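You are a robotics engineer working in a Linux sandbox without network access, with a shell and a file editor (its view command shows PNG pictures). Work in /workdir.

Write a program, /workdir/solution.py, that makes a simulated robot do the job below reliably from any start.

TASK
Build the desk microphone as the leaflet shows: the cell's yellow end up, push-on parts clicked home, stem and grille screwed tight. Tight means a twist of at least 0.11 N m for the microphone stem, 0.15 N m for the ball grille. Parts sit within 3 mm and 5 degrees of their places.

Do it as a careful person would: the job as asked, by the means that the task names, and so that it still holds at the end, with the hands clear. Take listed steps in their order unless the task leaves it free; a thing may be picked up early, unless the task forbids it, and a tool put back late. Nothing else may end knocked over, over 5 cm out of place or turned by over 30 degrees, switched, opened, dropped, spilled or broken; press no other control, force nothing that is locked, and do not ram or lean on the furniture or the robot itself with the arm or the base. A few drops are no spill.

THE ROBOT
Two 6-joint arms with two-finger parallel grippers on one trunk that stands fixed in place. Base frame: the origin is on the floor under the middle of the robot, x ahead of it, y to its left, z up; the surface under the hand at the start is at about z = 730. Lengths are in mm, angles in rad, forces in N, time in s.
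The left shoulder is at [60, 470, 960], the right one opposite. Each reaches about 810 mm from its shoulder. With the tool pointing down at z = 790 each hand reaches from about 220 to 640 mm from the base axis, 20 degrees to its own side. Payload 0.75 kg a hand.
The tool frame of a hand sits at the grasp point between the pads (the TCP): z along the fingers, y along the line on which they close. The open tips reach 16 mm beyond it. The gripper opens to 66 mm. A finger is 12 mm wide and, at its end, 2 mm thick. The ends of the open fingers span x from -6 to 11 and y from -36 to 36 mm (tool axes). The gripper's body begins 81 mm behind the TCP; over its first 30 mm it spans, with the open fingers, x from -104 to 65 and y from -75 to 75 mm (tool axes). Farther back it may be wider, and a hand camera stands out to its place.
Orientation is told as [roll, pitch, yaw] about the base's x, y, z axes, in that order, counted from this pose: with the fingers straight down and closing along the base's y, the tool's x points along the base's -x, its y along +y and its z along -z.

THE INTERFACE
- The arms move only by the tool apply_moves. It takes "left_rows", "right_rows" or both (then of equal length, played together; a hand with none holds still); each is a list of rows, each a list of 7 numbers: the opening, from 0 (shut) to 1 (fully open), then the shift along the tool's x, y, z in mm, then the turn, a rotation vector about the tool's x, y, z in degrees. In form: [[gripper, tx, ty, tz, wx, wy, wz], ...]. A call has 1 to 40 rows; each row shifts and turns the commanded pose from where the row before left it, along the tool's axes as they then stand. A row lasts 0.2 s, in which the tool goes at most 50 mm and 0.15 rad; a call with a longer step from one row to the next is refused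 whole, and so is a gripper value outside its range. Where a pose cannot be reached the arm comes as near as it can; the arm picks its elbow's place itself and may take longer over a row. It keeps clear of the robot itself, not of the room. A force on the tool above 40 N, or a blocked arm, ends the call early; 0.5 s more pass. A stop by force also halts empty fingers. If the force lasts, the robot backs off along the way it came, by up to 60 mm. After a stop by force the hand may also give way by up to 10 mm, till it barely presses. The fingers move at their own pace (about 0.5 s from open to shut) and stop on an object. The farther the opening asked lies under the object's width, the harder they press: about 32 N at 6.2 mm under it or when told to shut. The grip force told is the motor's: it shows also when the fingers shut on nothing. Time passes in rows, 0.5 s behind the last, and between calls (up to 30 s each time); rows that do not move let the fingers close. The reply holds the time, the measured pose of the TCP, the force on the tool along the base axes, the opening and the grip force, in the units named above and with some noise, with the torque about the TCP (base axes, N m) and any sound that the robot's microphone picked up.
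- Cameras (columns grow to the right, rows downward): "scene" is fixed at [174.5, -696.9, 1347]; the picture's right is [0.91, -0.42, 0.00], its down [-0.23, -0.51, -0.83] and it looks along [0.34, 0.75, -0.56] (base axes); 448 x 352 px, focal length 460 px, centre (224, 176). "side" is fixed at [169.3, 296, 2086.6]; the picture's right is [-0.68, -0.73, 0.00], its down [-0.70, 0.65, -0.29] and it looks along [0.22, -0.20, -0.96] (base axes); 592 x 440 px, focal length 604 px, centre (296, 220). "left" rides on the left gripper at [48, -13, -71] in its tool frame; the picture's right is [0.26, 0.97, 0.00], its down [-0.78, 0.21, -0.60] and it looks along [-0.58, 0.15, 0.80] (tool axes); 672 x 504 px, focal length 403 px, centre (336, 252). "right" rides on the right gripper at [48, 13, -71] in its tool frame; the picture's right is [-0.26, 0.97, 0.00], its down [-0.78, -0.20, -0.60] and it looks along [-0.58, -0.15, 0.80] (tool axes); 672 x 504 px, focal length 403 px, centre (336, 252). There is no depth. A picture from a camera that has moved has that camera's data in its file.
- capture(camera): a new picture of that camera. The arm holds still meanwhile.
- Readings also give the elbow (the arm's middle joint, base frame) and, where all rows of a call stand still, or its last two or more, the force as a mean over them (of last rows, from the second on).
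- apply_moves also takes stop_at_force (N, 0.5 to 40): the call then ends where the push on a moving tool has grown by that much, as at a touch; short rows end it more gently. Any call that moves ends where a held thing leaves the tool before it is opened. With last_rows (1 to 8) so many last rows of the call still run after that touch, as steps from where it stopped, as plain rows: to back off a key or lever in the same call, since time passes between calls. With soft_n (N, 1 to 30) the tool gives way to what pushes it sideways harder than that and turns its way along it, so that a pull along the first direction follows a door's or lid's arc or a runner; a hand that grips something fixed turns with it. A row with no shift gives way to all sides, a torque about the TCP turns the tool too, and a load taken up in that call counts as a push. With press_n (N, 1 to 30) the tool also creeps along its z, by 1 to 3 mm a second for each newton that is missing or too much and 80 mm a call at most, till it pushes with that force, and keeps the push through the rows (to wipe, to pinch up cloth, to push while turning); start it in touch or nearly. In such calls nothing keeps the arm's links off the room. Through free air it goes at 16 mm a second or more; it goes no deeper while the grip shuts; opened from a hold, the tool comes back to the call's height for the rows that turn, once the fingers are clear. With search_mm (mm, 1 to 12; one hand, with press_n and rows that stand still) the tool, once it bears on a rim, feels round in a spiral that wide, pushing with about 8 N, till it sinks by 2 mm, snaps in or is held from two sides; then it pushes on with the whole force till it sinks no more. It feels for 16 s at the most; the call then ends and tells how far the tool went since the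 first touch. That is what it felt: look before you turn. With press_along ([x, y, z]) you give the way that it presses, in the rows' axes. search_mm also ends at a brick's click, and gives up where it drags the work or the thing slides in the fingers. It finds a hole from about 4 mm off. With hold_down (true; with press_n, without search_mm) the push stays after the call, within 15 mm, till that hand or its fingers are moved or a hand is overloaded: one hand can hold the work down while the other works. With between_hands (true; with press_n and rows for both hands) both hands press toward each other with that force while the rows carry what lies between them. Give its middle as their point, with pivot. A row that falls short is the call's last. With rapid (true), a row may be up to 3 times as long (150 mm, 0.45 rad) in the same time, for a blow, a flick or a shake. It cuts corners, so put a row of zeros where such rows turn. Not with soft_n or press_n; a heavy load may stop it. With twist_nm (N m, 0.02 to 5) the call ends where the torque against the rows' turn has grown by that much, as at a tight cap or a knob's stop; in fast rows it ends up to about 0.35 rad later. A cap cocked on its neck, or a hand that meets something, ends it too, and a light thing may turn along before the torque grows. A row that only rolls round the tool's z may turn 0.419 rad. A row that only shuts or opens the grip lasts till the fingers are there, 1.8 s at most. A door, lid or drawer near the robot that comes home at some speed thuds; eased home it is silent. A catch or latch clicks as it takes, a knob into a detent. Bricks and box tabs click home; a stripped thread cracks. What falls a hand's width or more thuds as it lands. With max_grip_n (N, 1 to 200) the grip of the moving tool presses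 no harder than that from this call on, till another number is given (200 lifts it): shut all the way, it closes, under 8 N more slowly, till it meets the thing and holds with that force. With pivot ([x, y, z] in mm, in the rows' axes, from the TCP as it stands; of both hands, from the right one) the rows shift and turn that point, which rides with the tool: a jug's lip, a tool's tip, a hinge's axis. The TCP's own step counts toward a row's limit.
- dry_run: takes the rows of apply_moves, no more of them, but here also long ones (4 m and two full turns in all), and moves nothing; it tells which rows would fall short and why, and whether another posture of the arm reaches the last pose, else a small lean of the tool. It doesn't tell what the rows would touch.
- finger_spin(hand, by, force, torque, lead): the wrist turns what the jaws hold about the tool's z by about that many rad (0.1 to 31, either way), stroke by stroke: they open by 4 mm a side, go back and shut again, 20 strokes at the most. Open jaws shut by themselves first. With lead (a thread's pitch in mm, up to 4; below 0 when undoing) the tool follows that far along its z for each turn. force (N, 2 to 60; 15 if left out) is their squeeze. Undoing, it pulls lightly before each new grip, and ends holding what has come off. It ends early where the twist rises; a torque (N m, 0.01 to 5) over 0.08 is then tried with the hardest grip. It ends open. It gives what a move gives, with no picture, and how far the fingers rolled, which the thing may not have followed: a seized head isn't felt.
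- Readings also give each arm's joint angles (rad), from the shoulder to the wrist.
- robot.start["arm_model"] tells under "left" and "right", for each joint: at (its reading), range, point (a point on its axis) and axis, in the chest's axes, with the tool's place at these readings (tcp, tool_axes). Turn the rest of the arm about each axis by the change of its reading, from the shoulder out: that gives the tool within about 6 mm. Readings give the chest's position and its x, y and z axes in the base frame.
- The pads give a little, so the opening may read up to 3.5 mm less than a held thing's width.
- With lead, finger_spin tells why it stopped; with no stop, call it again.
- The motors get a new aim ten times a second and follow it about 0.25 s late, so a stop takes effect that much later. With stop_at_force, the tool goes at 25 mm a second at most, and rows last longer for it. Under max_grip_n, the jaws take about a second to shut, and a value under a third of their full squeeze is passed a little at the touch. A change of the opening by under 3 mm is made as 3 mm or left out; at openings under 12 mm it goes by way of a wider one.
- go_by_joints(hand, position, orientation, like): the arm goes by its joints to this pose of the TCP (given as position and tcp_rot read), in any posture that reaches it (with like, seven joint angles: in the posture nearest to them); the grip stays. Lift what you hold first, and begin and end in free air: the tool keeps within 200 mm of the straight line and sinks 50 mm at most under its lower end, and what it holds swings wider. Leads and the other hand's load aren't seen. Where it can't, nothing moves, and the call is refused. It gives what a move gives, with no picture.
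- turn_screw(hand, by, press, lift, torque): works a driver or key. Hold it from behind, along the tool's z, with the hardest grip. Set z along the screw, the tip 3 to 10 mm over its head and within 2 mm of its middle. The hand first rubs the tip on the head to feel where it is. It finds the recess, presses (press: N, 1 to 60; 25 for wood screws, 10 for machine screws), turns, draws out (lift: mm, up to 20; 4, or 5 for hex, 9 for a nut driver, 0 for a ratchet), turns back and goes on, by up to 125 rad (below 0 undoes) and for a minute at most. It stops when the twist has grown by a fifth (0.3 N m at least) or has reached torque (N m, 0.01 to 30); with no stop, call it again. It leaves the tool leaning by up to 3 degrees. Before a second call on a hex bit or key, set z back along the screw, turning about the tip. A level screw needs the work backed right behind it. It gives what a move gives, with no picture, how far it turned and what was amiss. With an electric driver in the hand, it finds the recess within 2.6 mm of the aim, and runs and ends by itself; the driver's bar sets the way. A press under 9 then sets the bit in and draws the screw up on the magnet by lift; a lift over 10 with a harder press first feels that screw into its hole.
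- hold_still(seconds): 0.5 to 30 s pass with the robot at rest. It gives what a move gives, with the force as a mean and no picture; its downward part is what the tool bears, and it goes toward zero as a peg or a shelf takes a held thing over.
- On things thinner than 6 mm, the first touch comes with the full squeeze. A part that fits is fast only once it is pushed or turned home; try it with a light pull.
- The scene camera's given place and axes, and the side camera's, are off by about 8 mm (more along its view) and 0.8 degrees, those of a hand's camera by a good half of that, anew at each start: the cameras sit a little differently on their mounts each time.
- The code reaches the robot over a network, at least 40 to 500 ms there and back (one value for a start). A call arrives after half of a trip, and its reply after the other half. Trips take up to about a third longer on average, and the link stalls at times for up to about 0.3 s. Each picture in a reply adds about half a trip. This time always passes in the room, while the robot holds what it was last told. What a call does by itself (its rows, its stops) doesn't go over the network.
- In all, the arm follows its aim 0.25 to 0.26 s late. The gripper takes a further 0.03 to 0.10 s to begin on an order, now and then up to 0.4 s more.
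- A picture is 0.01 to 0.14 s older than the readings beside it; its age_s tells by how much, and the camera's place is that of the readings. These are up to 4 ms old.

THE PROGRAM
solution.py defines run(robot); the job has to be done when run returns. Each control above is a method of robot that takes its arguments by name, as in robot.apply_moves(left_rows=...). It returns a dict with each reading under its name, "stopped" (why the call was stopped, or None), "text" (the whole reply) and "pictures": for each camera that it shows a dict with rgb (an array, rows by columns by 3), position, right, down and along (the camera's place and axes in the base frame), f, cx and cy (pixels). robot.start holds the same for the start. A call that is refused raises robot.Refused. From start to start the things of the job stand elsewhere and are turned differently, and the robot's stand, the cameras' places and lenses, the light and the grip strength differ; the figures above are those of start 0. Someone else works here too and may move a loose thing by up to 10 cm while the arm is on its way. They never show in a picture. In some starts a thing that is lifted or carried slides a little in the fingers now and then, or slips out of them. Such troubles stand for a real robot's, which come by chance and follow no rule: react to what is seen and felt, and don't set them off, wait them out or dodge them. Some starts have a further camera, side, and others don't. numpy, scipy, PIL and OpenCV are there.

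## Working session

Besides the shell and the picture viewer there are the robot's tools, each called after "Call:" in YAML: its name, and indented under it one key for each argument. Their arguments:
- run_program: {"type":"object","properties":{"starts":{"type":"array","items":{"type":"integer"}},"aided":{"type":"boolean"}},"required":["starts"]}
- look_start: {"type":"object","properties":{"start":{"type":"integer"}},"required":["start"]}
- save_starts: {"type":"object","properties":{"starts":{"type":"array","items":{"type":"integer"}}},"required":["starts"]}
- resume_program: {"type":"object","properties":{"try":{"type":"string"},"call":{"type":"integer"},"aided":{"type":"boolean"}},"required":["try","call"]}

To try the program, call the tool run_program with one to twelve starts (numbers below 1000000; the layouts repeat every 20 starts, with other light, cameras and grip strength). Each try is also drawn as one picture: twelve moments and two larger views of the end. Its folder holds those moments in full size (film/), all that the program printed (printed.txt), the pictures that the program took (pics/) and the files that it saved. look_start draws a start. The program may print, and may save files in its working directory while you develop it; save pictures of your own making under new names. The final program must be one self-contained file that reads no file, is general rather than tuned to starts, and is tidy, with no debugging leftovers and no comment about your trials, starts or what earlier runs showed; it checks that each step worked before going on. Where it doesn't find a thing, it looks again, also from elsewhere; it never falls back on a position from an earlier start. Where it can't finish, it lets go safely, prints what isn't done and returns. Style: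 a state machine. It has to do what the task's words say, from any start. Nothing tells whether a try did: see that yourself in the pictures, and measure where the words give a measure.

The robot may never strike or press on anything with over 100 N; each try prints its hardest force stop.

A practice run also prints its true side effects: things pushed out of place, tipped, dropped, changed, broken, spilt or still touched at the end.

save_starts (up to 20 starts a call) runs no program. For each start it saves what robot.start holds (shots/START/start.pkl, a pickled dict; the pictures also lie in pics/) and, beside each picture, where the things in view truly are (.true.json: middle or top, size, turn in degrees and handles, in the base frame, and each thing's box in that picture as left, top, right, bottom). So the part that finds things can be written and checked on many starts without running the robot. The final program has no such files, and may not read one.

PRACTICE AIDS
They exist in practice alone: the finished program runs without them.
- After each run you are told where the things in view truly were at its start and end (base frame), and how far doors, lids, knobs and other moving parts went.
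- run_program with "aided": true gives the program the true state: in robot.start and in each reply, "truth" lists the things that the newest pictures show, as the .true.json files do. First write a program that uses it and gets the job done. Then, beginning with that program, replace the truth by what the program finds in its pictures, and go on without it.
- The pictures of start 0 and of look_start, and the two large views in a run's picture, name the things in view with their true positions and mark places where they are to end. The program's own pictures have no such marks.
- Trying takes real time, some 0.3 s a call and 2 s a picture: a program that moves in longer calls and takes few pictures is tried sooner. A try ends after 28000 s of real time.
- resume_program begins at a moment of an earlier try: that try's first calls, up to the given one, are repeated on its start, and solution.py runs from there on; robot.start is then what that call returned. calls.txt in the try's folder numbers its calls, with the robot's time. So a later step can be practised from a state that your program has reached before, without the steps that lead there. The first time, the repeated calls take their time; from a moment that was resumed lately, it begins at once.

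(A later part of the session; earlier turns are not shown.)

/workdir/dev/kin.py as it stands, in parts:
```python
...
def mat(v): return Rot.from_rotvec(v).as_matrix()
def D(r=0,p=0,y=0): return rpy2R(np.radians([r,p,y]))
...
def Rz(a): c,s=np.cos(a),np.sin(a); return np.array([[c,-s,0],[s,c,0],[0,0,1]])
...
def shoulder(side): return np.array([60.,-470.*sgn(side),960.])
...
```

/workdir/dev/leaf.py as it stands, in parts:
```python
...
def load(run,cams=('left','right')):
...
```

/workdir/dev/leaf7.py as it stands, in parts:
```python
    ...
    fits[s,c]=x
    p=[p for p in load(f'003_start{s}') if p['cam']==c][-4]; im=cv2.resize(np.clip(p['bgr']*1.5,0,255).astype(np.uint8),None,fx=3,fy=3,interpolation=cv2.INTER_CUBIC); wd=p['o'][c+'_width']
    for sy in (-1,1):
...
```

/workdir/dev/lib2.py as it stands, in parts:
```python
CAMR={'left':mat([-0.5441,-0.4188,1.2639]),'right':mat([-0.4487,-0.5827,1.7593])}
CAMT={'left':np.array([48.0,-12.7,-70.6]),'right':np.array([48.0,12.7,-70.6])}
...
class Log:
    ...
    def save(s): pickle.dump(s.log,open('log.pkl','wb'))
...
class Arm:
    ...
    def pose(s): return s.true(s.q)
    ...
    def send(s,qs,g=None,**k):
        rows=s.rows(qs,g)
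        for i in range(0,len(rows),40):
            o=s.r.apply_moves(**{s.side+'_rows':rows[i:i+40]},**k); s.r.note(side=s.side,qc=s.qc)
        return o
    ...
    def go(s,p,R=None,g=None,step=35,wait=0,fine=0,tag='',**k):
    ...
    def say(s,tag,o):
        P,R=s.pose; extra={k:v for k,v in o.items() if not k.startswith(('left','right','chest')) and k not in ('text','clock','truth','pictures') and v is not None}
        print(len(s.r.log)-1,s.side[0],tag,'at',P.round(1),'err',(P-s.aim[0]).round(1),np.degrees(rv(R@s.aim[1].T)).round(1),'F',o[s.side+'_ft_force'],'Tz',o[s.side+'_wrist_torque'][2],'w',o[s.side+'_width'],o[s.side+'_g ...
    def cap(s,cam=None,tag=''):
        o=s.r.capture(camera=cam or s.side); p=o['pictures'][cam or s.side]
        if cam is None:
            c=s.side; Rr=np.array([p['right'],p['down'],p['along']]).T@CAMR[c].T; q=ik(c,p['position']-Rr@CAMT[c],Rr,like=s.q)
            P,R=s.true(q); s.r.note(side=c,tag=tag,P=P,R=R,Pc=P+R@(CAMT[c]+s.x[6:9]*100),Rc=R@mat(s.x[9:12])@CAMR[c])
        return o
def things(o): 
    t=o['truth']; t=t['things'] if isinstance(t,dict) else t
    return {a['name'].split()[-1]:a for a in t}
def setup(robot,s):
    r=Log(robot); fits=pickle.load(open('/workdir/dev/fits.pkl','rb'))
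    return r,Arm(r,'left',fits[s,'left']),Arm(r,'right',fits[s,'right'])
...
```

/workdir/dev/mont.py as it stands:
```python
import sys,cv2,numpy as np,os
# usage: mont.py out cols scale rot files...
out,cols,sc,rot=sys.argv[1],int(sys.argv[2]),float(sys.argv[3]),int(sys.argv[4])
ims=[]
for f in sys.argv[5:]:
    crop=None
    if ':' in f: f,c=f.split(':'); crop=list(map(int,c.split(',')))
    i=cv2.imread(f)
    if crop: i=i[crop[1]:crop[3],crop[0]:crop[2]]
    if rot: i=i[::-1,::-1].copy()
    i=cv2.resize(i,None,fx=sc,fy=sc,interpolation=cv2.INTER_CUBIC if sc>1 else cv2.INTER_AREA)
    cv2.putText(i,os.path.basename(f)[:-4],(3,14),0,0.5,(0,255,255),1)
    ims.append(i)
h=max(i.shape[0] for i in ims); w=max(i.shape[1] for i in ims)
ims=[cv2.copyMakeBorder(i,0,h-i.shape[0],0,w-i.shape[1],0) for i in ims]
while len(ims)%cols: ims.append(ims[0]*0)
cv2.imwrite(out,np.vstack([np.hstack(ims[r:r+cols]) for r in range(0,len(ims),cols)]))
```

Call:
run_program:
  starts: [11]
  aided: true

```text
start 11: the program ran to its end; ended at 145 s after 104 calls; force stops 0; side effects: none; picture: runs/004_start11/film.png
truly, at the start (base frame, mm): microphone cell middle [466.0, -96.0, 765.0], turned 103.0 degrees; channel colour ring middle [497.0, -271.0, 745.0], turned 168.0 degrees; gain wheel knob middle [333.0, 108.0, 748.0], turned -64.0 degrees; talk button cap middle [298.0, 245.0, 748.0], turned 142.0 degrees; microphone stem middle [379.0, 137.0, 750.0], turned 169.0 degrees; microphone barrel middle [412.0, 305.0, 756.0], turned 50.0 degrees; ball grille middle [306.0, -217.0, 768.0], turned -7.0 degrees; microphone capsule middle [518.0, -322.0, 753.0], turned -51.0 degrees; microphone base middle [423.0, 0.0, 758.0], turned -90.0 degrees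; microphone work board middle [478.0, 0.0, 750.0], turned -90.0 degrees; microphone leaflet middle [642.0, 0.0, 873.0], turned -90.0 degrees
truly, at the end (base frame, mm): microphone cell middle [466.0, -96.0, 765.0], turned 103.0 degrees; channel colour ring middle [497.0, -271.0, 745.0], turned 168.0 degrees; gain wheel knob middle [333.0, 108.0, 748.0], turned -64.0 degrees; talk button cap middle [298.0, 245.0, 748.0], turned 142.0 degrees; microphone stem middle [379.0, 140.0, 750.0], turned 79.0 degrees; microphone barrel middle [399.0, 316.0, 756.0], turned 140.0 degrees; ball grille middle [306.0, -217.0, 768.0], turned -7.0 degrees; microphone capsule middle [518.0, -322.0, 753.0], turned -51.0 degrees; microphone base middle [425.0, -7.0, 758.0], turned -88.0 degrees; microphone work board middle [478.0, 0.0, 750.0], turned -90.0 degrees
] err [ 0.8  1.8 -4.2] [0.4 0.5 0.1] F [-5.8, -1.3, 1.4] Tz -0.03 w 66.1 0.0 
43 r capsule at [ 472.8 -311.4  772.5] err [-2.2  2.7 -2. ] [0.5 0.5 0.1] F [3.7, 1.7, -2.8] Tz -0.02 w 66.1 0.1 
45 r  at [ 473.5 -312.7  897.8] err [-1.4  1.4 -2.2] [ 0.7  0.5 -0.2] F [-1.0, 0.0, -3.7] Tz -0.01 w 66.1 0.1 
46 r ring at [ 466.  -262.3  781.9] err [-1.1  0.7 -0.8] [ 0.6  0.6 -0.3] F [-6.2, -4.3, 2.0] Tz -0.02 w 66.1 0.1 
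48 r ring at [ 452.2 -262.2  765. ] err [-1.8  0.9 -1.5] [0.  0.1 0.3] F [5.2, 2.6, -2.4] Tz 0.03 w 66.1 0.0 
50 r  at [ 452.5 -261.9  898.6] err [-1.5  1.2 -1.4] [0.4 0.2 0.2] F [-1.3, 0.1, -4.1] Tz -0.02 w 66.1 0.1 
51 r cell at [418.  -80.1 825.5] err [-0.8  3.4 -1.3] [0.1 0.4 0.1] F [-5.1, -4.3, -0.5] Tz 0.04 w 66.1 0.0 
53 r cell at [397.1 -84.  797.7] err [ 0.  -0.5 -3.3] [-0.6  0.2  0.4] F [3.0, 5.1, -4.4] Tz -0.02 w 66.1 0.0 
55 r  at [397.9 -82.5 895.8] err [ 0.8  1.  -4.2] [-0.2  0.3 -0.4] F [-0.2, 0.1, -3.5] Tz -0.04 w 66.1 0.0 
56 r grille at [ 261.3 -199.3  831.7] err [2.5 5.2 2. ] [ 0.3 -0.2 -0.2] F [2.5, 4.6, -2.3] Tz 0.01 w 66.1 0.0 
58 r grille at [ 241.1 -202.8  805.1] err [4.  1.7 1.1] [-0.5 -0.5  0.2] F [0.9, 0.0, 2.3] Tz 0.04 w 66.1 0.1 
60 r  at [ 239.2 -203.9  902.5] err [2.2 0.5 2.5] [ 0.1 -0.2  0.1] F [-0.6, -0.1, -3.1] Tz -0.01 w 66.1 0.0 
61 r base at [365.7 -62.6 838.1] err [-0.8 -0.5 -1.7] [-0.1  0.3 -0.2] F [-4.2, -5.2, 1.0] Tz -0.08 w 66.1 0.0 
63 r base at [340.7  -5.4 837. ] err [ 1.6 -1.4 -2.7] [-0.6 -0.1  0.1] F [-4.5, -7.4, 1.0] Tz 0.07 w 66.1 0.1 
65 r post at [370.3   8.1 782.9] err [ 1.5 -0.8 -4.5] [-0.4  0.6 -0.2] F [0.2, 0.4, 1.7] Tz -0.05 w 66.1 0.2 
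67 r post at [369.9 -54.  782. ] err [ 1.  -2.9 -5.4] [-0.5  0.5 -0.6] F [4.2, 4.6, -3.2] Tz -0.01 w 66.1 0.1 
69 r post at [420.7 -22.3 782.5] err [ 1.9 -1.2 -4.9] [-0.5  0.5 -0.4] F [-5.0, -5.2, 1.5] Tz -0.01 w 66.1 0.1 
71 r  at [420.  -23.7 892.5] err [ 1.1 -2.6 -7.5] [-0.5  0.6 -0.2] F [0.4, -1.2, -2.3] Tz -0.07 w 66.1 0.0 
78 r  at [379.9 -99.2 859.5] err [-0.1  0.8 -0.5] [ 0.1  0.  -0.1] F [-2.9, -3.0, 1.2] Tz 0.02 w 66.1 0.1 
85 r  at [ 350.6 -148.7  831.1] err [0.6 1.3 1.1] [ 0.3 -0.2  0.2] F [-1.4, -1.9, 1.9] Tz -0.05 w 66.1 0.0 
92 r  at [399.8 -49.6 850.5] err [-0.2  0.4  0.5] [ 0.1 -0.1 -0.1] F [-5.6, -7.6, -0.9] Tz 0.0 w 66.1 0.1 
97 r  at [400.  -50.1 830.1] err [ 0.  -0.1  0.1] [-0.2 -0.1 -0. ] F [2.4, 2.4, -3.4] Tz -0.06 w 66.1 0.0 
104 r  at [ 300.1 -301.1  879.9] err [ 0.1 -1.1 -0.1] [-0.4  0.1  0.1] F [0.5, -0.6, -2.3] Tz 0.05 w 66.1 0.0
```

```bash
cd /workdir/dev; head -24 ../runs/004_start11/printed.txt | cut -c1-150; python3 - <<'E'
from leaf import *
ps=load('004_start11')
for p in ps:
    t=p['e']['out']['truth']; t=t['things'] if isinstance(t,dict) else t
    print(p['i'],p['cam'],p['e'].get('tag'),[(a['name'].split()[-1],a['centre'],a['yaw']) for a in t if a['name'].split()[-1] in('stem','barrel','base')])
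E
cd ..; P=runs/004_start11/pics; python3 dev/mont.py v/a.png 5 0.55 1 $(ls $P/*_left.png | tail -n +2)
```

```text
1 l  at [ 297.1  329.7 1020.5] err [-2.9 -0.3  0.5] [-0.4 -0.   0.2] F [3.1, -2.0, 1.9] Tz 0.1 w 66.1 0.1 
2 r  at [ 297.  -328.6 1017.6] err [-3.   1.4 -2.4] [ 0.6 -0.1 -0.1] F [3.7, 2.7, 2.0] Tz -0.07 w 66.1 0.1 
3 l knob at [306.8  97.3 777.9] err [ 0.8 -3.6 -3.8] [ 0.1  0.3 -0.3] F [-3.3, 4.2, 1.4] Tz -0.06 w 66.1 0.2 
5 l  at [308.   98.5 897. ] err [ 2.  -2.3 -3. ] [ 0.1  0.  -0.2] F [-0.2, 0.7, -3.6] Tz -0.01 w 66.1 0.1 
6 l cap at [270.7 236.  780.9] err [-0.3 -1.8 -0.8] [-0.2  0.1  0.3] F [0.0, -0.4, 1.3] Tz 0.09 w 66.1 0.1 
8 l  at [269.3 237.1 899.9] err [-1.6 -0.8 -0.1] [-0.5  0.1  0.1] F [-0.1, 0.1, -2.9] Tz 0.02 w 66.1 0.1 
9 l stem at [369.3 173.3 798.8] err [ 0.5 -2.3 -0.9] [-0.3  0.1 -0.1] F [-5.3, 2.7, 1.2] Tz 0.04 w 66.1 0.0 
11 l stem at [341.2 157.2 795.7] err [-3.3  0.2 -4. ] [ 0.5  0.8 -0.2] F [3.0, -3.3, -3.3] Tz -0.04 w 66.1 0.1 
13 l stem at [339.6 125.7 799.1] err [-0.9 -1.1 -0.6] [ 0.1  0.4 -0.3] F [-2.0, 4.8, 1.6] Tz -0.07 w 66.1 0.1 
15 l stem at [359.2 101.7 798. ] err [ 0.2 -0.8 -1.7] [ 0.2  0.3 -0.2] F [-2.8, 5.0, 1.1] Tz -0.05 w 66.1 0.0 
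17 l  at [357.4 103.2 894.6] err [-1.6  0.7 -5.4] [-0.   0.3 -0.1] F [0.3, -0.1, -2.4] Tz 0.01 w 66.1 0.1 
18 l barrel at [398.1 341.3 805.8] err [-3.7 -2.3  0. ] [-0.5  0.7 -0.1] F [0.5, -0.2, 2.2] Tz 0.09 w 66.1 0.3 
20 l barrel at [375.5 321.9 805.1] err [-2.  -3.1 -0.7] [-0.6  0.3 -0.2] F [3.4, -1.3, -2.7] Tz -0.07 w 66.1 0.0 
22 l barrel at [372.7 291.  805.5] err [-0.8 -3.8 -0.2] [-0.6  0.5 -0.3] F [-1.9, 2.1, 0.7] Tz -0.05 w 66.1 0.0 
24 l barrel at [391.8 267.1 805.5] err [-0.1 -3.4 -0.2] [-0.4  0.7 -0.2] F [-3.9, 2.9, 0.9] Tz -0.06 w 66.1 0.1 
26 l barrel at [421.8 263.6 804.7] err [-0.4 -2.8 -1.1] [-0.5  0.7 -0.3] F [-3.7, 2.9, 1.1] Tz -0.11 w 66.1 0.2 
28 l  at [420.  265.3 899.5] err [-2.2 -1.2 -0.5] [-0.5  0.3 -0.4] F [-0.1, 0.8, -2.4] Tz -0.05 w 66.1 0.0 
29 l base at [365.   60.9 838.5] err [-1.5 -1.2 -1.3] [0.1 0.5 0. ] F [-3.8, 4.3, 0.4] Tz 0.09 w 66.1 0.1 
31 l base at [338.6   3.4 840.2] err [-0.6 -0.5  0.4] [ 0.5 -0.2 -0.5] F [-2.7, 5.2, 1.6] Tz -0.05 w 66.1 0.1 
33 l post at [368.1  51.1 784.1] err [-0.7  0.1 -3.3] [0.3 0.3 0.4] F [3.7, -6.4, -3.2] Tz 0.05 w 66.1 0.1 
35 l post at [376.7   1.  784.1] err [ 7.9 10.  -3.4] [1.4 0.2 0.9] F [-1.2, 9.6, 3.5] Tz 0.07 w 66.1 0.1 
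37 l post at [421.2  22.6 786.2] err [ 2.4  1.6 -1.2] [0.1 0.5 0.5] F [-4.5, 6.2, 1.6] Tz 0.02 w 66.1 0.0 
39 l  at [419.8  20.  894.6] err [ 0.9 -1.1 -5.4] [-0.   0.8 -0.2] F [-0.3, 0.2, -2.1] Tz 0.05 w 66.1 0.1 
40 l  at [ 296.2  329.5 1019.2] err [-3.8 -0.5 -0.8] [-0.6 -0.1 -0.2] F [3.1, -1.9, 1.6] Tz -0.04 w 66.1 0.1 
0 right None [('stem', [379.0, 137.0, 750.0], 169.0), ('barrel', [412.0, 305.0, 756.0], 50.0), ('base', [423.0, 0.0, 758.0], -90.0)]
0 left None [('stem', [379.0, 137.0, 750.0], 169.0), ('barrel', [412.0, 305.0, 756.0], 50.0), ('base', [423.0, 0.0, 758.0], -90.0)]
4 left knob [('stem', [379.0, 137.0, 750.0], 169.0), ('barrel', [412.0, 305.0, 756.0], 50.0), ('base', [423.0, 0.0, 758.0], -90.0)]
7 left cap [('stem', [379.0, 137.0, 750.0], 169.0), ('barrel', [412.0, 305.0, 756.0], 50.0), ('base', [423.0, 0.0, 758.0], -90.0)]
10 left stem [('stem', [379.0, 137.0, 750.0], 169.0), ('barrel', [412.0, 305.0, 756.0], 50.0), ('base', [423.0, 0.0, 758.0], -90.0)]
12 left stem [('stem', [379.0, 137.0, 750.0], 169.0), ('barrel', [412.0, 305.0, 756.0], 50.0), ('base', [423.0, 0.0, 758.0], -90.0)]
14 left stem [('stem', [379.0, 137.0, 750.0], 169.0), ('barrel', [412.0, 305.0, 756.0], 50.0), ('base', [423.0, 0.0, 758.0], -90.0)]
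16 left stem [('stem', [379.0, 137.0, 750.0], 169.0), ('barrel', [412.0, 305.0, 756.0], 50.0), ('base', [423.0, 0.0, 758.0], -90.0)]
19 left barrel [('stem', [379.0, 137.0, 750.0], 169.0), ('barrel', [412.0, 305.0, 756.0], 50.0), ('base', [423.0, 0.0, 758.0], -90.0)]
21 left barrel [('stem', [379.0, 137.0, 750.0], 169.0), ('barrel', [412.0, 305.0, 756.0], 50.0), ('base', [423.0, 0.0, 758.0], -90.0)]
23 left barrel [('stem', [379.0, 137.0, 750.0], 169.0), ('barrel', [412.0, 305.0, 756.0], 50.0), ('base', [423.0, 0.0, 758.0], -90.0)]
25 left barrel [('stem', [379.0, 137.0, 750.0], 169.0), ('barrel', [412.0, 305.0, 756.0], 50.0), ('base', [423.0, 0.0, 758.0], -90.0)]
27 left barrel [('stem', [379.0, 137.0, 750.0], 169.0), ('barrel', [412.0, 305.0, 756.0], 50.0), ('base', [423.0, 0.0, 758.0], -90.0)]
30 left base [('stem', [379.0, 137.0, 750.0], 169.0), ('barrel', [412.0, 305.0, 756.0], 50.0), ('base', [423.0, 0.0, 758.0], -90.0)]
32 left base [('stem', [379.0, 137.0, 750.0], 169.0), ('barrel', [412.0, 305.0, 756.0], 50.0), ('base', [423.0, 0.0, 758.0], -90.0)]
34 left post [('stem', [379.0, 137.0, 750.0], 169.0), ('barrel', [412.0, 305.0, 756.0], 50.0), ('base', [423.0, 0.0, 758.0], -90.0)]
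36 left post [('stem', [379.0, 140.0, 750.0], 79.0), ('barrel', [404.0, 312.0, 756.0], 140.0), ('base', [425.0, -7.0, 758.0], -88.0)]
38 left post [('stem', [379.0, 140.0, 750.0], 79.0), ('barrel', [399.0, 316.0, 756.0], 140.0), ('base', [425.0, -7.0, 758.0], -88.0)]
42 right capsule [('stem', [379.0, 140.0, 750.0], 79.0), ('barrel', [399.0, 316.0, 756.0], 140.0), ('base', [425.0, -7.0, 758.0], -88.0)]
44 right capsule [('stem', [379.0, 140.0, 750.0], 79.0), ('barrel', [399.0, 316.0, 756.0], 140.0), ('base', [425.0, -7.0, 758.0], -88.0)]
47 right ring [('stem', [379.0, 140.0, 750.0], 79.0), ('barrel', [399.0, 316.0, 756.0], 140.0), ('base', [425.0, -7.0, 758.0], -88.0)]
49 right ring [('stem', [379.0, 140.0, 750.0], 79.0), ('barrel', [399.0, 316.0, 756.0], 140.0), ('base', [425.0, -7.0, 758.0], -88.0)]
52 right cell [('stem', [379.0, 140.0, 750.0], 79.0), ('barrel', [399.0, 316.0, 756.0], 140.0), ('base', [425.0, -7.0, 758.0], -88.0)]
54 right cell [('stem', [379.0, 140.0, 750.0], 79.0), ('barrel', [399.0, 316.0, 756.0], 140.0), ('base', [425.0, -7.0, 758.0], -88.0)]
57 right grille [('stem', [379.0, 140.0, 750.0], 79.0), ('barrel', [399.0, 316.0, 756.0], 140.0), ('base', [425.0, -7.0, 758.0], -88.0)]
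59 right grille [('stem', [379.0, 140.0, 750.0], 79.0), ('barrel', [399.0, 316.0, 756.0], 140.0), ('base', [425.0, -7.0, 758.0], -88.0)]
62 right base [('stem', [379.0, 140.0, 750.0], 79.0), ('barrel', [399.0, 316.0, 756.0], 140.0), ('base', [425.0, -7.0, 758.0], -88.0)]
64 right base [('stem', [379.0, 140.0, 750.0], 79.0), ('barrel', [399.0, 316.0, 756.0], 140.0), ('base', [425.0, -7.0, 758.0], -88.0)]
66 right post [('stem', [379.0, 140.0, 750.0], 79.0), ('barrel', [399.0, 316.0, 756.0], 140.0), ('base', [425.0, -7.0, 758.0], -88.0)]
68 right post [('stem', [379.0, 140.0, 750.0], 79.0), ('barrel', [399.0, 316.0, 756.0], 140.0), ('base', [425.0, -7.0, 758.0], -88.0)]
70 right post [('stem', [379.0, 140.0, 750.0], 79.0), ('barrel', [399.0, 316.0, 756.0], 140.0), ('base', [425.0, -7.0, 758.0], -88.0)]
```

View /workdir/v/a.png

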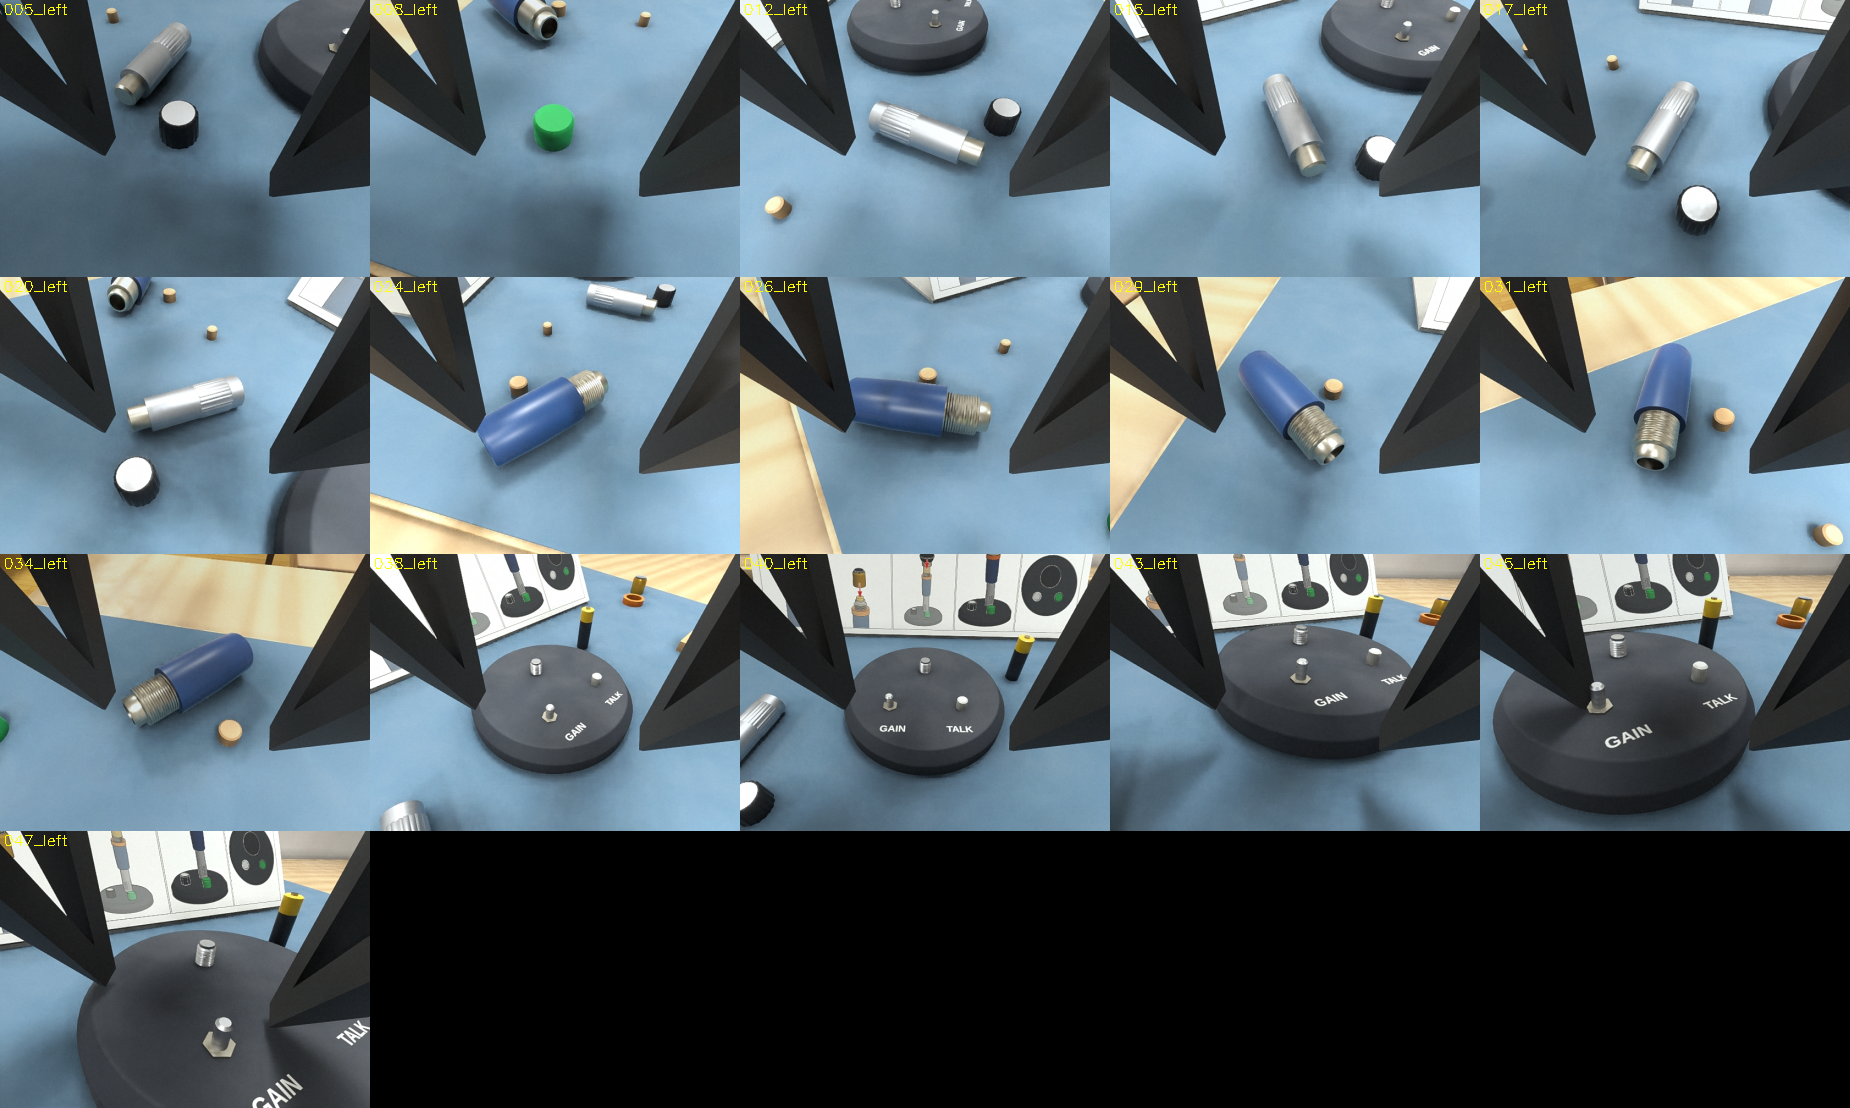

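```bash
cd /workdir/dev; cat > geo.py <<'E'
from leaf import *
def proj(p,X):
    Y=(np.asarray(X,float)-p['e']['Pc'])@p['e']['Rc']; return Y[...,:2]/Y[...,2:]*402.8+[335.5,251.5]
def rect(p,o,a,b,ra,rb,s=6,grid=10,gain=1.0):
    o,a,b=map(lambda v:np.array(v,float),(o,a,b))
    u=np.arange(ra[0],ra[1],1/s); v=np.arange(rb[1],rb[0],-1/s)
    uv=proj(p,o+u[None,:,None]*a+v[:,None,None]*b).astype(np.float32)
    im=np.clip(cv2.remap(p['bgr'],uv[...,0],uv[...,1],cv2.INTER_CUBIC)*gain,0,255).astype(np.uint8)
    for x in range(int(np.ceil(ra[0]/grid))*grid,ra[1],grid):
        cv2.putText(im,str(x),(int((x-ra[0])*s)+1,10),0,0.35,(0,255,255))
        for y in range(int(np.ceil(rb[0]/grid))*grid,rb[1],grid):
            cv2.drawMarker(im,(int(round((x-ra[0])*s)),int(round((rb[1]-y)*s))),(0,0,255),cv2.MARKER_CROSS,5); cv2.putText(im,str(y),(0,int((rb[1]-y)*s)),0,0.35,(0,255,255))
    return im
def tile(ims,cols,out='/workdir/v/a.png'):
    h=max(i.shape[0] for i in ims); w=max(i.shape[1] for i in ims)
    ims=[cv2.copyMakeBorder(i,0,h-i.shape[0],0,w-i.shape[1],0) for i in ims]
    while len(ims)%cols: ims.append(ims[0]*0)
    cv2.imwrite(out,np.vstack([np.hstack(ims[r:r+cols]) for r in range(0,len(ims),cols)]))
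def ray(p,uv): d=p['e']['Rc']@np.r_[(np.array(uv)-[335.5,251.5])/402.8,1]; return d/np.linalg.norm(d)
E
python3 - <<'E'
from geo import *
P={p['i']:p for p in load('004_start11')}
ims=[]
for i,c,ang in ((10,[379,137,750.5],169),(16,[379,137,750.5],169),(21,[412,305,756],50),(27,[412,305,756],50)):
    p=P[i]; a=np.array([np.cos(np.radians(ang)),np.sin(np.radians(ang)),0]); a=np.cross(a,[0,0,1]) if 0 else a
    ims.append(rect(p,c,[1,0,0],[0,1,0],(-50,50),(-50,50),s=4))
for i in (30,32):
    for z in (762,776): ims.append(rect(P[i],[423,0,z],[0,-1,0],[1,0,0],(-50,50),(-60,40),s=4,gain=1.3))
tile(ims,4)
E
```

```text
(no output)
```

View /workdir/v/a.png

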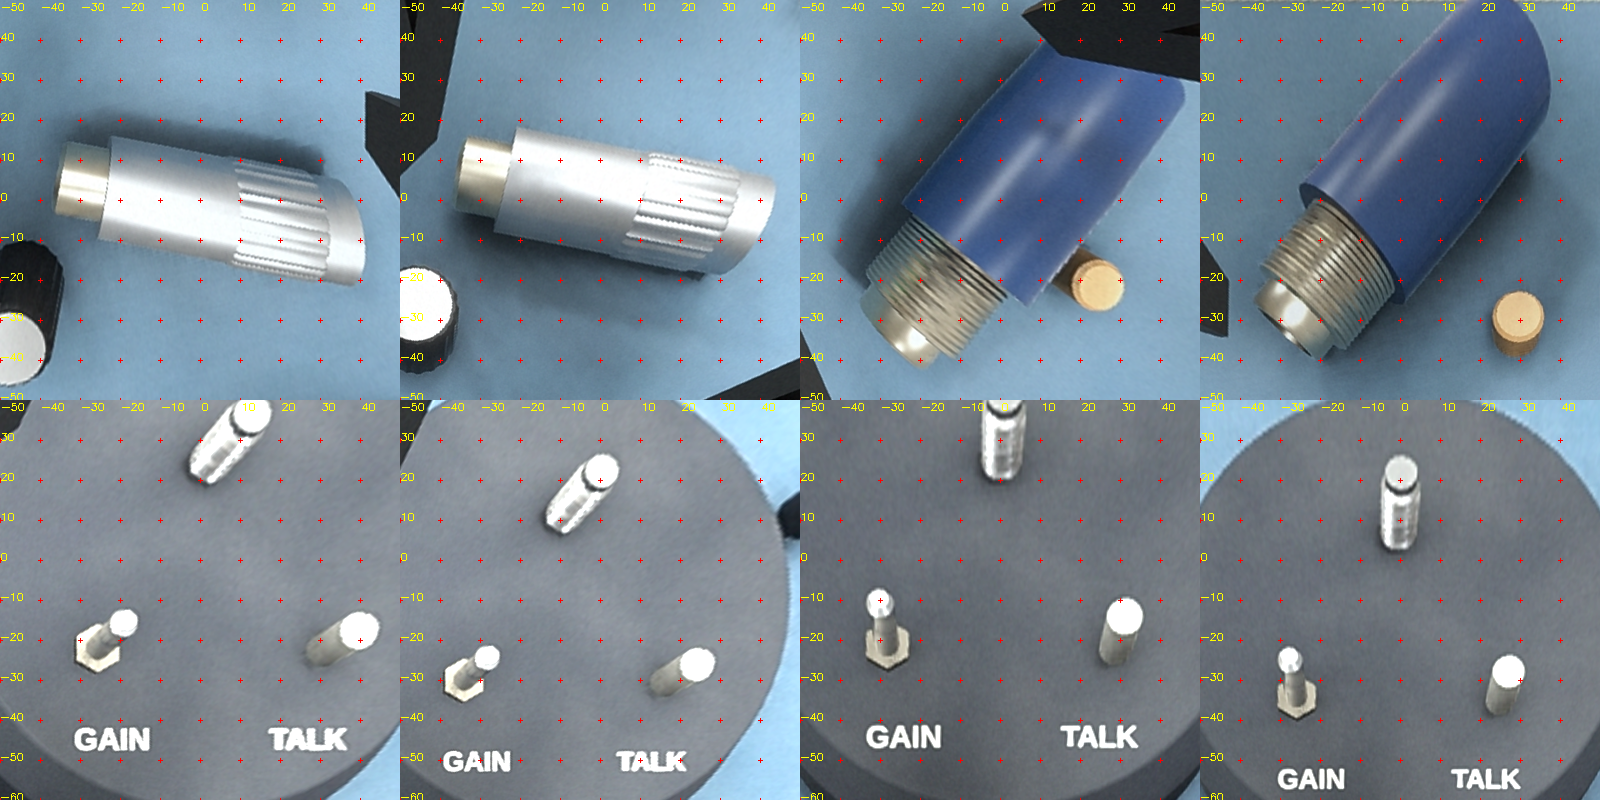

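```bash
cd /workdir/dev; python3 - <<'E'
from geo import *
P={p['i']:p for p in load('004_start11')}
ims=[]
def side(i,c,a,ra,rb,s=7,gain=1.0):
    p=P[i]; c=np.array(c,float); a=np.array(a,float); b=np.cross(a,p['e']['Pc']-c); b/=np.linalg.norm(b)
    return rect(p,c,b,a,ra,rb,s=s,grid=5,gain=gain)
d=lambda a:[np.cos(np.radians(a)),np.sin(np.radians(a)),0]
ims=[side(10,[379,137,750.5],d(169),(-16,16),(-42,42)),side(21,[412,305,756],d(230),(-20,20),(-46,48)),side(27,[412,305,756],d(230),(-20,20),(-46,48)),side(59,[306,-217,740],[0,0,1],(-30,30),(-15,70)),side(54,[466,-96,740],[0,0,1],(-12,12),(-10,65)),side(44,[518,-322,740],[0,0,1],(-16,16),(-10,40))]
a=np.hstack([cv2.copyMakeBorder(i,0,660-i.shape[0],0,0,0) for i in ims])
ims=[side(49,[497,-271,740],[0,0,1],(-20,20),(-15,25)),side(4,[333,108,740],[0,0,1],(-15,15),(-15,35),gain=2),side(7,[298,245,740],[0,0,1],(-15,15),(-15,35)),side(34,[399,28,760],[0,0,1],(-10,10),(-5,25),s=12),side(34,[399,-28,760],[0,0,1],(-10,10),(-5,25),s=12),side(34,[445,0,760],[0,0,1],(-10,10),(-5,25),s=12),P[38]['bgr'][80:180,280:350].repeat(3,0).repeat(3,1)]
b=np.hstack([cv2.copyMakeBorder(i,0,362-i.shape[0],0,0,0) for i in ims])
tile([a,b],1)
E
```

```text
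(no output)
```

View /workdir/v/a.png

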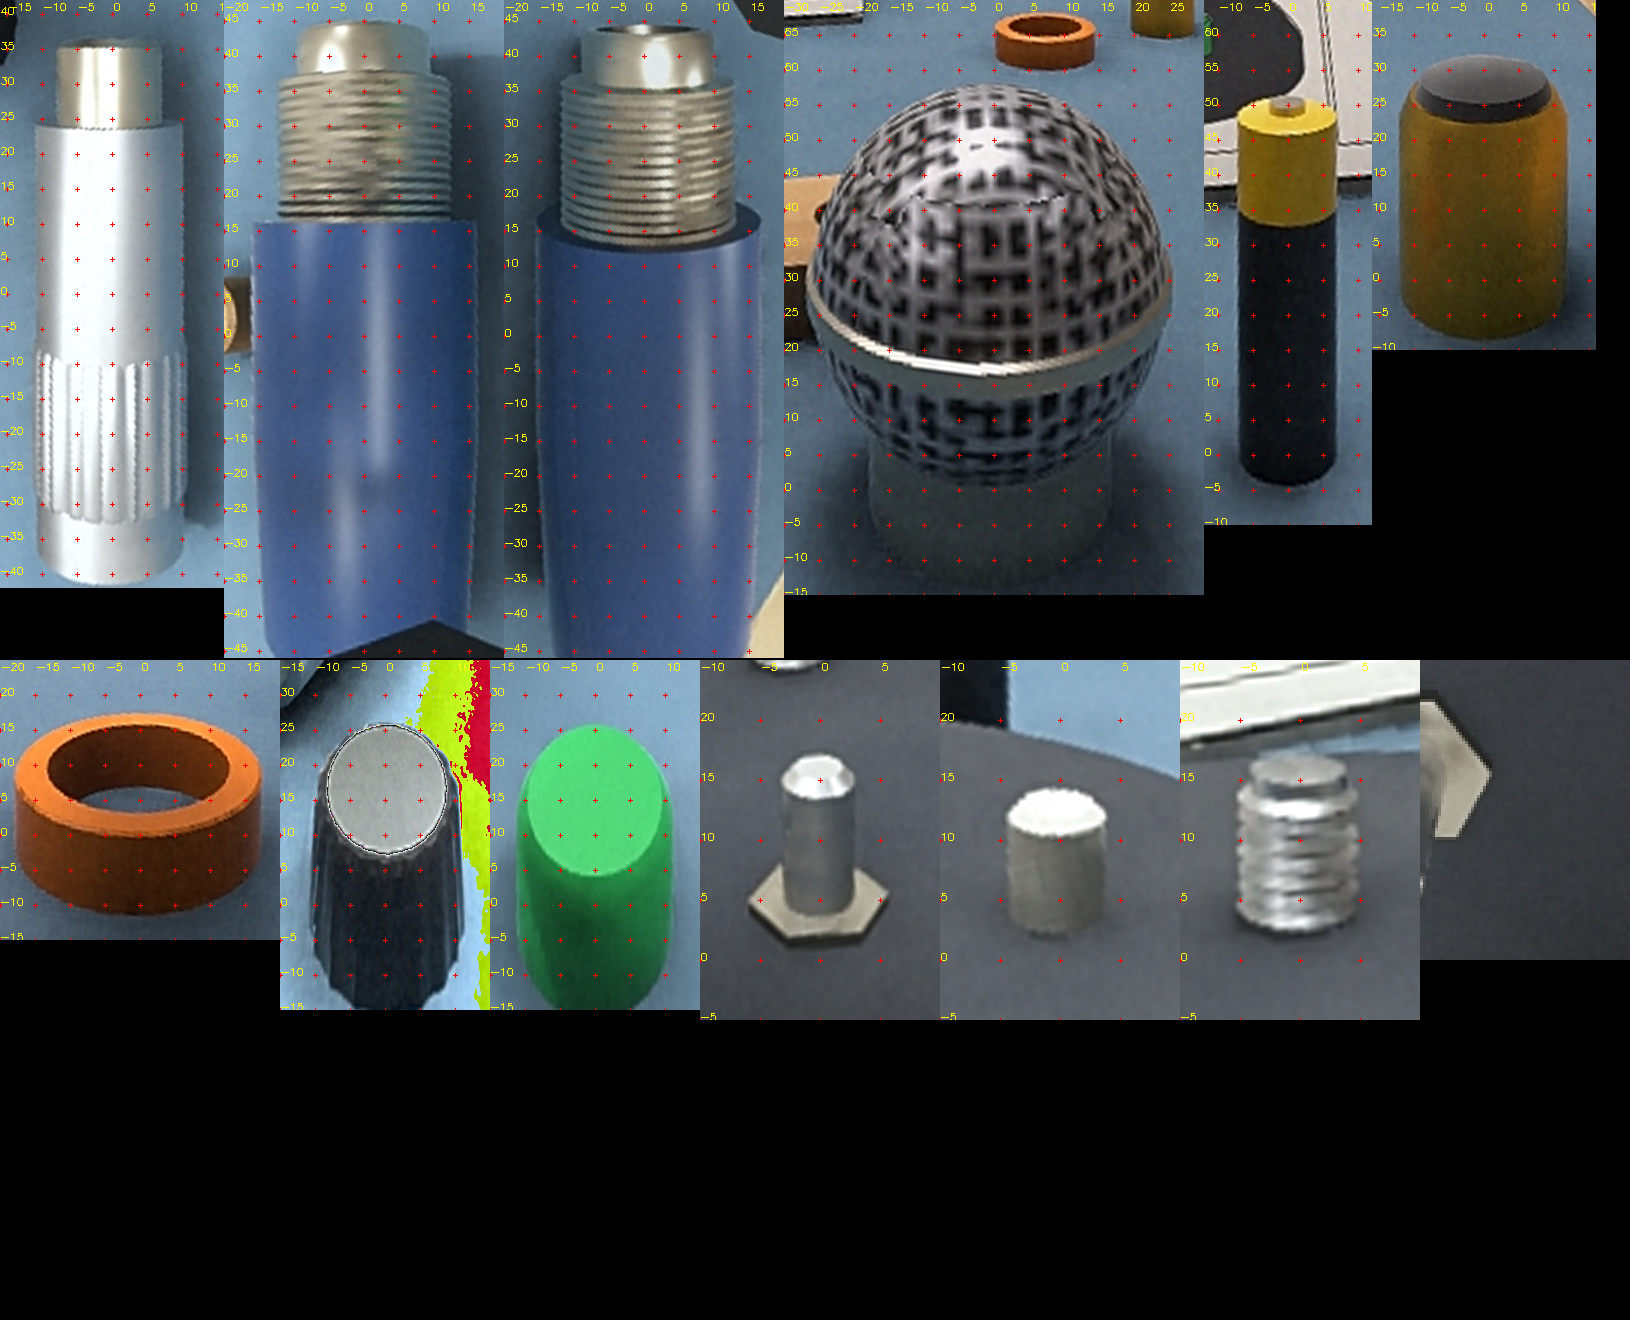

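```bash
cd /workdir/dev; cat >> geo.py <<'E'
def prep(bgr): return cv2.GaussianBlur(np.sqrt(bgr.astype(np.float32)+4)*16,(0,0),0.8)
def edges(img,uv,n,k):
    t=np.arange(-k-1,k+1.01,0.5); tan=n[:,::-1]*[1,-1]; prof=0
    for a in (-1,0,1):
        q=(uv[:,None]+tan[:,None]*a+n[:,None]*t[None,:,None]).astype(np.float32)
        prof=prof+cv2.remap(img,q[...,0],q[...,1],cv2.INTER_LINEAR,borderMode=cv2.BORDER_REPLICATE)/3
    g=np.linalg.norm(prof[:,2:]-prof[:,:-2],axis=2); t=t[1:-1]
    pk=(g[:,1:-1]>=g[:,2:])&(g[:,1:-1]>g[:,:-2])
    sc=np.where(pk,g[:,1:-1]*np.exp(-0.5*(t[1:-1]/k)**2),0); j=sc.argmax(1)+1; i=np.arange(len(uv))
    a,b,c=g[i,j-1],g[i,j],g[i,j+1]
    return t[j]+0.25*(a-c)/np.minimum(a-2*b+c,-1e-6),np.where(sc.max(1)>0,b,0)
E
cat > fing.py <<'E'
from geo import *
from scipy.optimize import least_squares
fits=pickle.load(open('fits.pkl','rb')); V=[]
for s in (0,5,11):
    ps=load(f'003_start{s}')
    for c in ('left','right'):
        for p in [p for p in ps if p['cam']==c][-5:]:
            if p['o'][c+'_width']>15: V.append((s,c,p,prep(p['bgr']),p['o'][c+'_width']))
keys=list(fits)
def segs(g,w,c):
    xa,xb,zt,dy,th,al,sl,be,ga,dz=g; out=[]
    far=1 if c=='left' else -1
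    for sy in (1,-1):
        A=np.array([xa,w/2+dy,zt]); B=np.array([xb,w/2+dy,zt]); A2=A+[0,th,dz]
        L=[(A,B,0.15,0.85,8),(B,B+np.array([-al,sl,-1])*25,0.08,1,14),(A2,A2+np.array([be,ga,-1])*20,0.08,1,14)]
        for a,b,t0,t1,n in L:
            t=np.linspace(t0,t1,n)[:,None]; out.append(np.c_[(a+(b-a)*t)*[1,sy,1],np.tile((b-a)*[1,sy,1],(n,1))])
    return np.vstack(out)
def pr(X,s,c,d):
    x=fits[s,c]; Y=(X-CAMT[c]-x[6:9]*100-d[:3])@(mat(x[9:12]+[0,0,d[3]])@CAMR[c]); return Y[:,:2]/Y[:,2:]*402.8+[335.5,251.5]
z=np.r_[[8,-3,17,0.5,1.5,0.35,0,0.35,0.5,0],np.zeros(24)]
def cur(z,v):
    s,c,p,img,w=v; S=segs(z[:10],w,c); k=keys.index((s,c)); d=z[10+4*k:14+4*k]
    uv=pr(S[:,:3],s,c,d); t=pr(S[:,:3]+S[:,3:]*1e-3,s,c,d)-uv; t/=np.linalg.norm(t,axis=1,keepdims=True); return uv,t[:,::-1]*[1,-1]
for k in (14,10,6,4,3,2,2):
    obs=[]
    for v in V:
        uv,n=cur(z,v); o,g=edges(v[3],uv,n,k); obs.append((uv+n*o[:,None],n,g>6))
    f=lambda z:np.concatenate([(((cur(z,v)[0]-q)*n).sum(1)*m) for v,(q,n,m) in zip(V,obs)]+[z[10:]*np.tile([3,3,3,100],6),[z[9]*3]])
    r=least_squares(f,z,loss='cauchy',f_scale=max(0.3,k/6)); z=r.x
    print(k,np.round(z[:10],3),np.median(abs(r.fun)))
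print(np.round(z[10:].reshape(6,4)*[1,1,1,57.3],2))
ims=[]
for v in V[0:8:2]+V[-8::2]:
    im=cv2.resize(np.clip(v[2]['bgr']*1.5,0,255).astype(np.uint8),None,fx=1,fy=1)
    for u in cur(z,v)[0]: cv2.circle(im,tuple(np.round(u).astype(int)),1,(0,0,255),-1)
    ims.append(im[100:380,110:560])
tile(ims,4)
E
python3 fing.py
```

```text
14 [ 8.294 -1.672 15.997 -0.049  0.568  0.368  0.1    0.192  0.424 -0.037] 0.12931567246074918
10 [ 8.106 -1.738 15.887 -0.076  1.93   0.352  0.098  0.205  0.432 -0.031] 0.1316090787716626
6 [ 8.075 -1.737 15.82  -0.079  2.073  0.35   0.097  0.206  0.429 -0.003] 0.11858253638579119
4 [ 8.068 -1.745 15.784 -0.08   2.068  0.35   0.096  0.206  0.429 -0.001] 0.10884337644776498
3 [ 8.063 -1.745 15.766 -0.081  2.067  0.349  0.096  0.206  0.429 -0.   ] 0.10680195867006227
2 [ 8.061 -1.744 15.752 -0.084  2.065  0.349  0.096  0.206  0.429 -0.   ] 0.10293764869035572
2 [ 8.059 -1.745 15.755 -0.083  2.065  0.349  0.096  0.206  0.429  0.   ] 0.10381788456024005
[[-0.05 -0.03 -0.08 -0.1 ]
 [ 0.06 -0.07 -0.01 -0.41]
 [-0.01 -0.7   0.2  -0.56]
 [-0.33  1.03  0.1   0.31]
 [ 0.05 -0.59 -0.46 -0.35]
 [-0.01  0.52 -0.79  0.68]]
```

View /workdir/v/a.png

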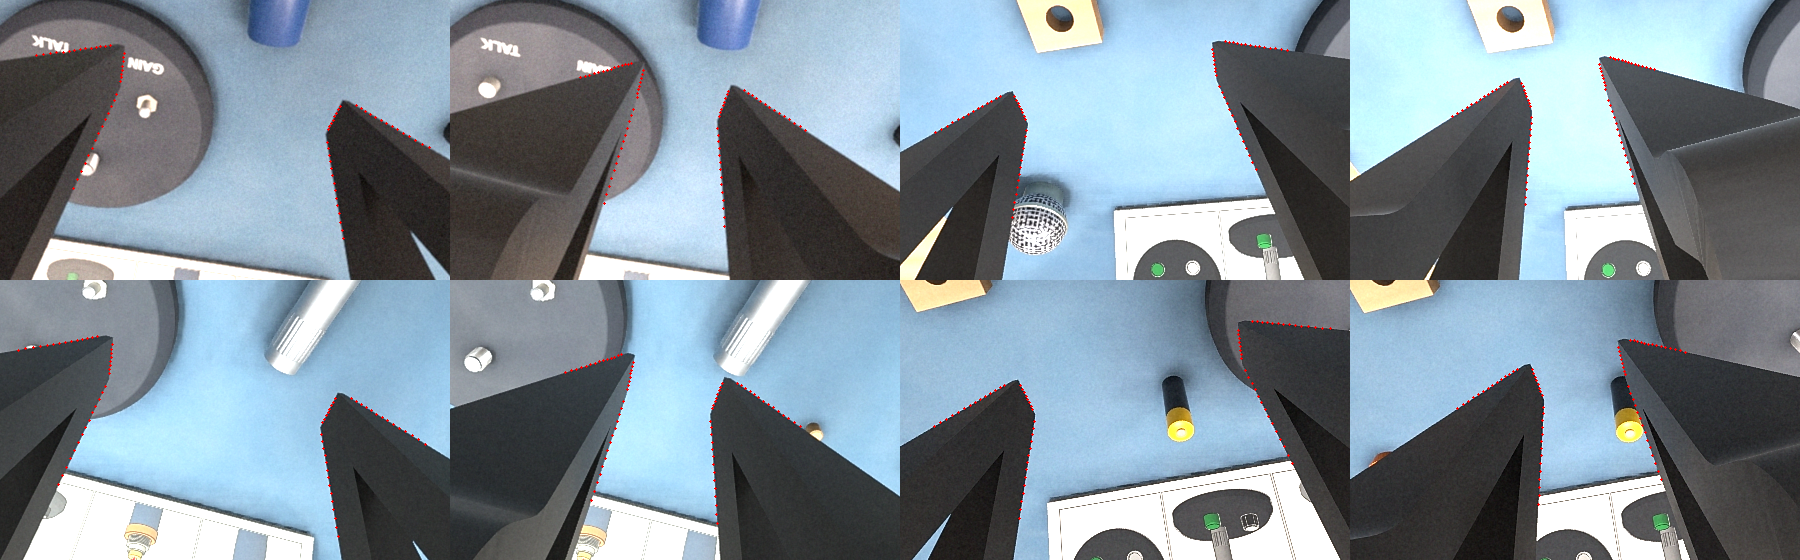

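```bash
cd /workdir; cat >> dev/lib2.py <<'E'
def resume(robot,s,run,call):
    r,L,R=setup(robot,s); log=pickle.load(open(f'/workdir/runs/{run}/log.pkl','rb'))[:call+1]; r.log=log
    r.last=[e['out'] for e in log if 'left_position' in e['out']][-1] if 'left_position' not in robot.start else robot.start
    for A in (L,R):
        es=[e for e in log if e.get('side')==A.side and 'qc' in e]
        if es: A.qc=es[-1]['qc']; A.g=es[-1]['args'][A.side+'_rows'][-1][0] if A.side+'_rows' in es[-1]['args'] else A.g
    return r,L,R
def natyaw(A,p): d=np.array(p)-shoulder(A.side); return np.degrees(np.arctan2(d[1],d[0]))
def grip(A,g,tag='grip',**k):
    o=A.send([A.qc],g=g,**k); A.say(tag,o); return o
def at(A,pt,R,off):  # tool pose that puts tool point off at pt
    return np.array(pt,float)-R@np.array(off,float),R
def tr(r,names):
    o=r.capture(camera='side'); T=things(o); print('   ',{n:(T[n]['centre'],T[n]['yaw'],T[n]['tilt']) for n in names.split() if n in T}); return T
E
cat > dev/x_1.py <<'E'
def run(robot):
    r,L,R=setup(robot,11)
    try: main(r,L,R)
    finally: r.save()
def main(r,L,R):
    T=things(r.last); c=lambda n:np.array(T[n]['centre'])
    R.go([300,-330,1020],D())
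    st=c('base')*[1,1,0]+[22,0,767]; Rr=D(0,-12,natyaw(L,st)); tip=[3,0,15.75]
    L.go(*at(L,st+[0,0,40],Rr,tip),g=0.45,fine=1)
    L.go(*at(L,st,Rr,tip),step=10,fine=0.7); L.cap()
    grip(L,0); L.cap()
    L.go(*at(L,st+[-88,0,0],Rr,tip),step=8,wait=2); L.cap(); tr(r,'base stem barrel')
    L.aim=L.pose; L.go(*L.aim)
    grip(L,0.45)
    L.go(L.aim[0]+[0,0,80]); T.update(tr(r,'base stem barrel cap knob'))
    b=c('base')*[1,1,0]; Rb=Rz(np.radians(T['base']['yaw']+90))
    for n,post,top in (('cap',[-24,-28,0],772),('knob',[-24,28,0],775.3)):
        p=c(n)*[1,1,0]+[0,0,745]; Rr=D(0,0,natyaw(L,p))
        L.go(*at(L,p+[0,0,80],Rr,tip),g=0.6)
        L.go(*at(L,p+[0,0,25],Rr,tip),step=15,fine=0.7)
        L.go(*at(L,p,Rr,tip),step=6,fine=0.5); L.cap()
        grip(L,0); L.cap(); off=L.pose[1].T@(c(n)*[1,1,0]+[0,0,740]-L.pose[0]); off[1]=0; print('off',off)
        L.go(L.aim[0]+[0,0,80]); L.cap()
        t=b+Rb@post+[0,0,top]; Rr=D(0,0,natyaw(L,t))
        L.go(*at(L,t+[0,0,40],Rr,off))
        L.go(*at(L,t+[0,0,12],Rr,off),step=8,fine=0.7); L.cap()
        L.go(*at(L,t+[0,0,3],Rr,off),step=3,fine=0.4); L.cap()
        for dz in (0,-3,-6,-9,-12,-16,-20,-25,-30,-36):
            o=L.go(*at(L,t+[0,0,dz],Rr,off),step=3,wait=2,tag=f'dz{dz}')
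            if o['stopped']: break
        L.cap(); tr(r,'base '+n)
        L.aim=L.pose; L.go(*L.aim); grip(L,0.6); L.go(L.aim[0]+[0,0,60]); L.cap(); tr(r,'base '+n)
E
cat dev/kin.py dev/lib2.py dev/x_1.py > solution.py
```

```text
(no output)
```

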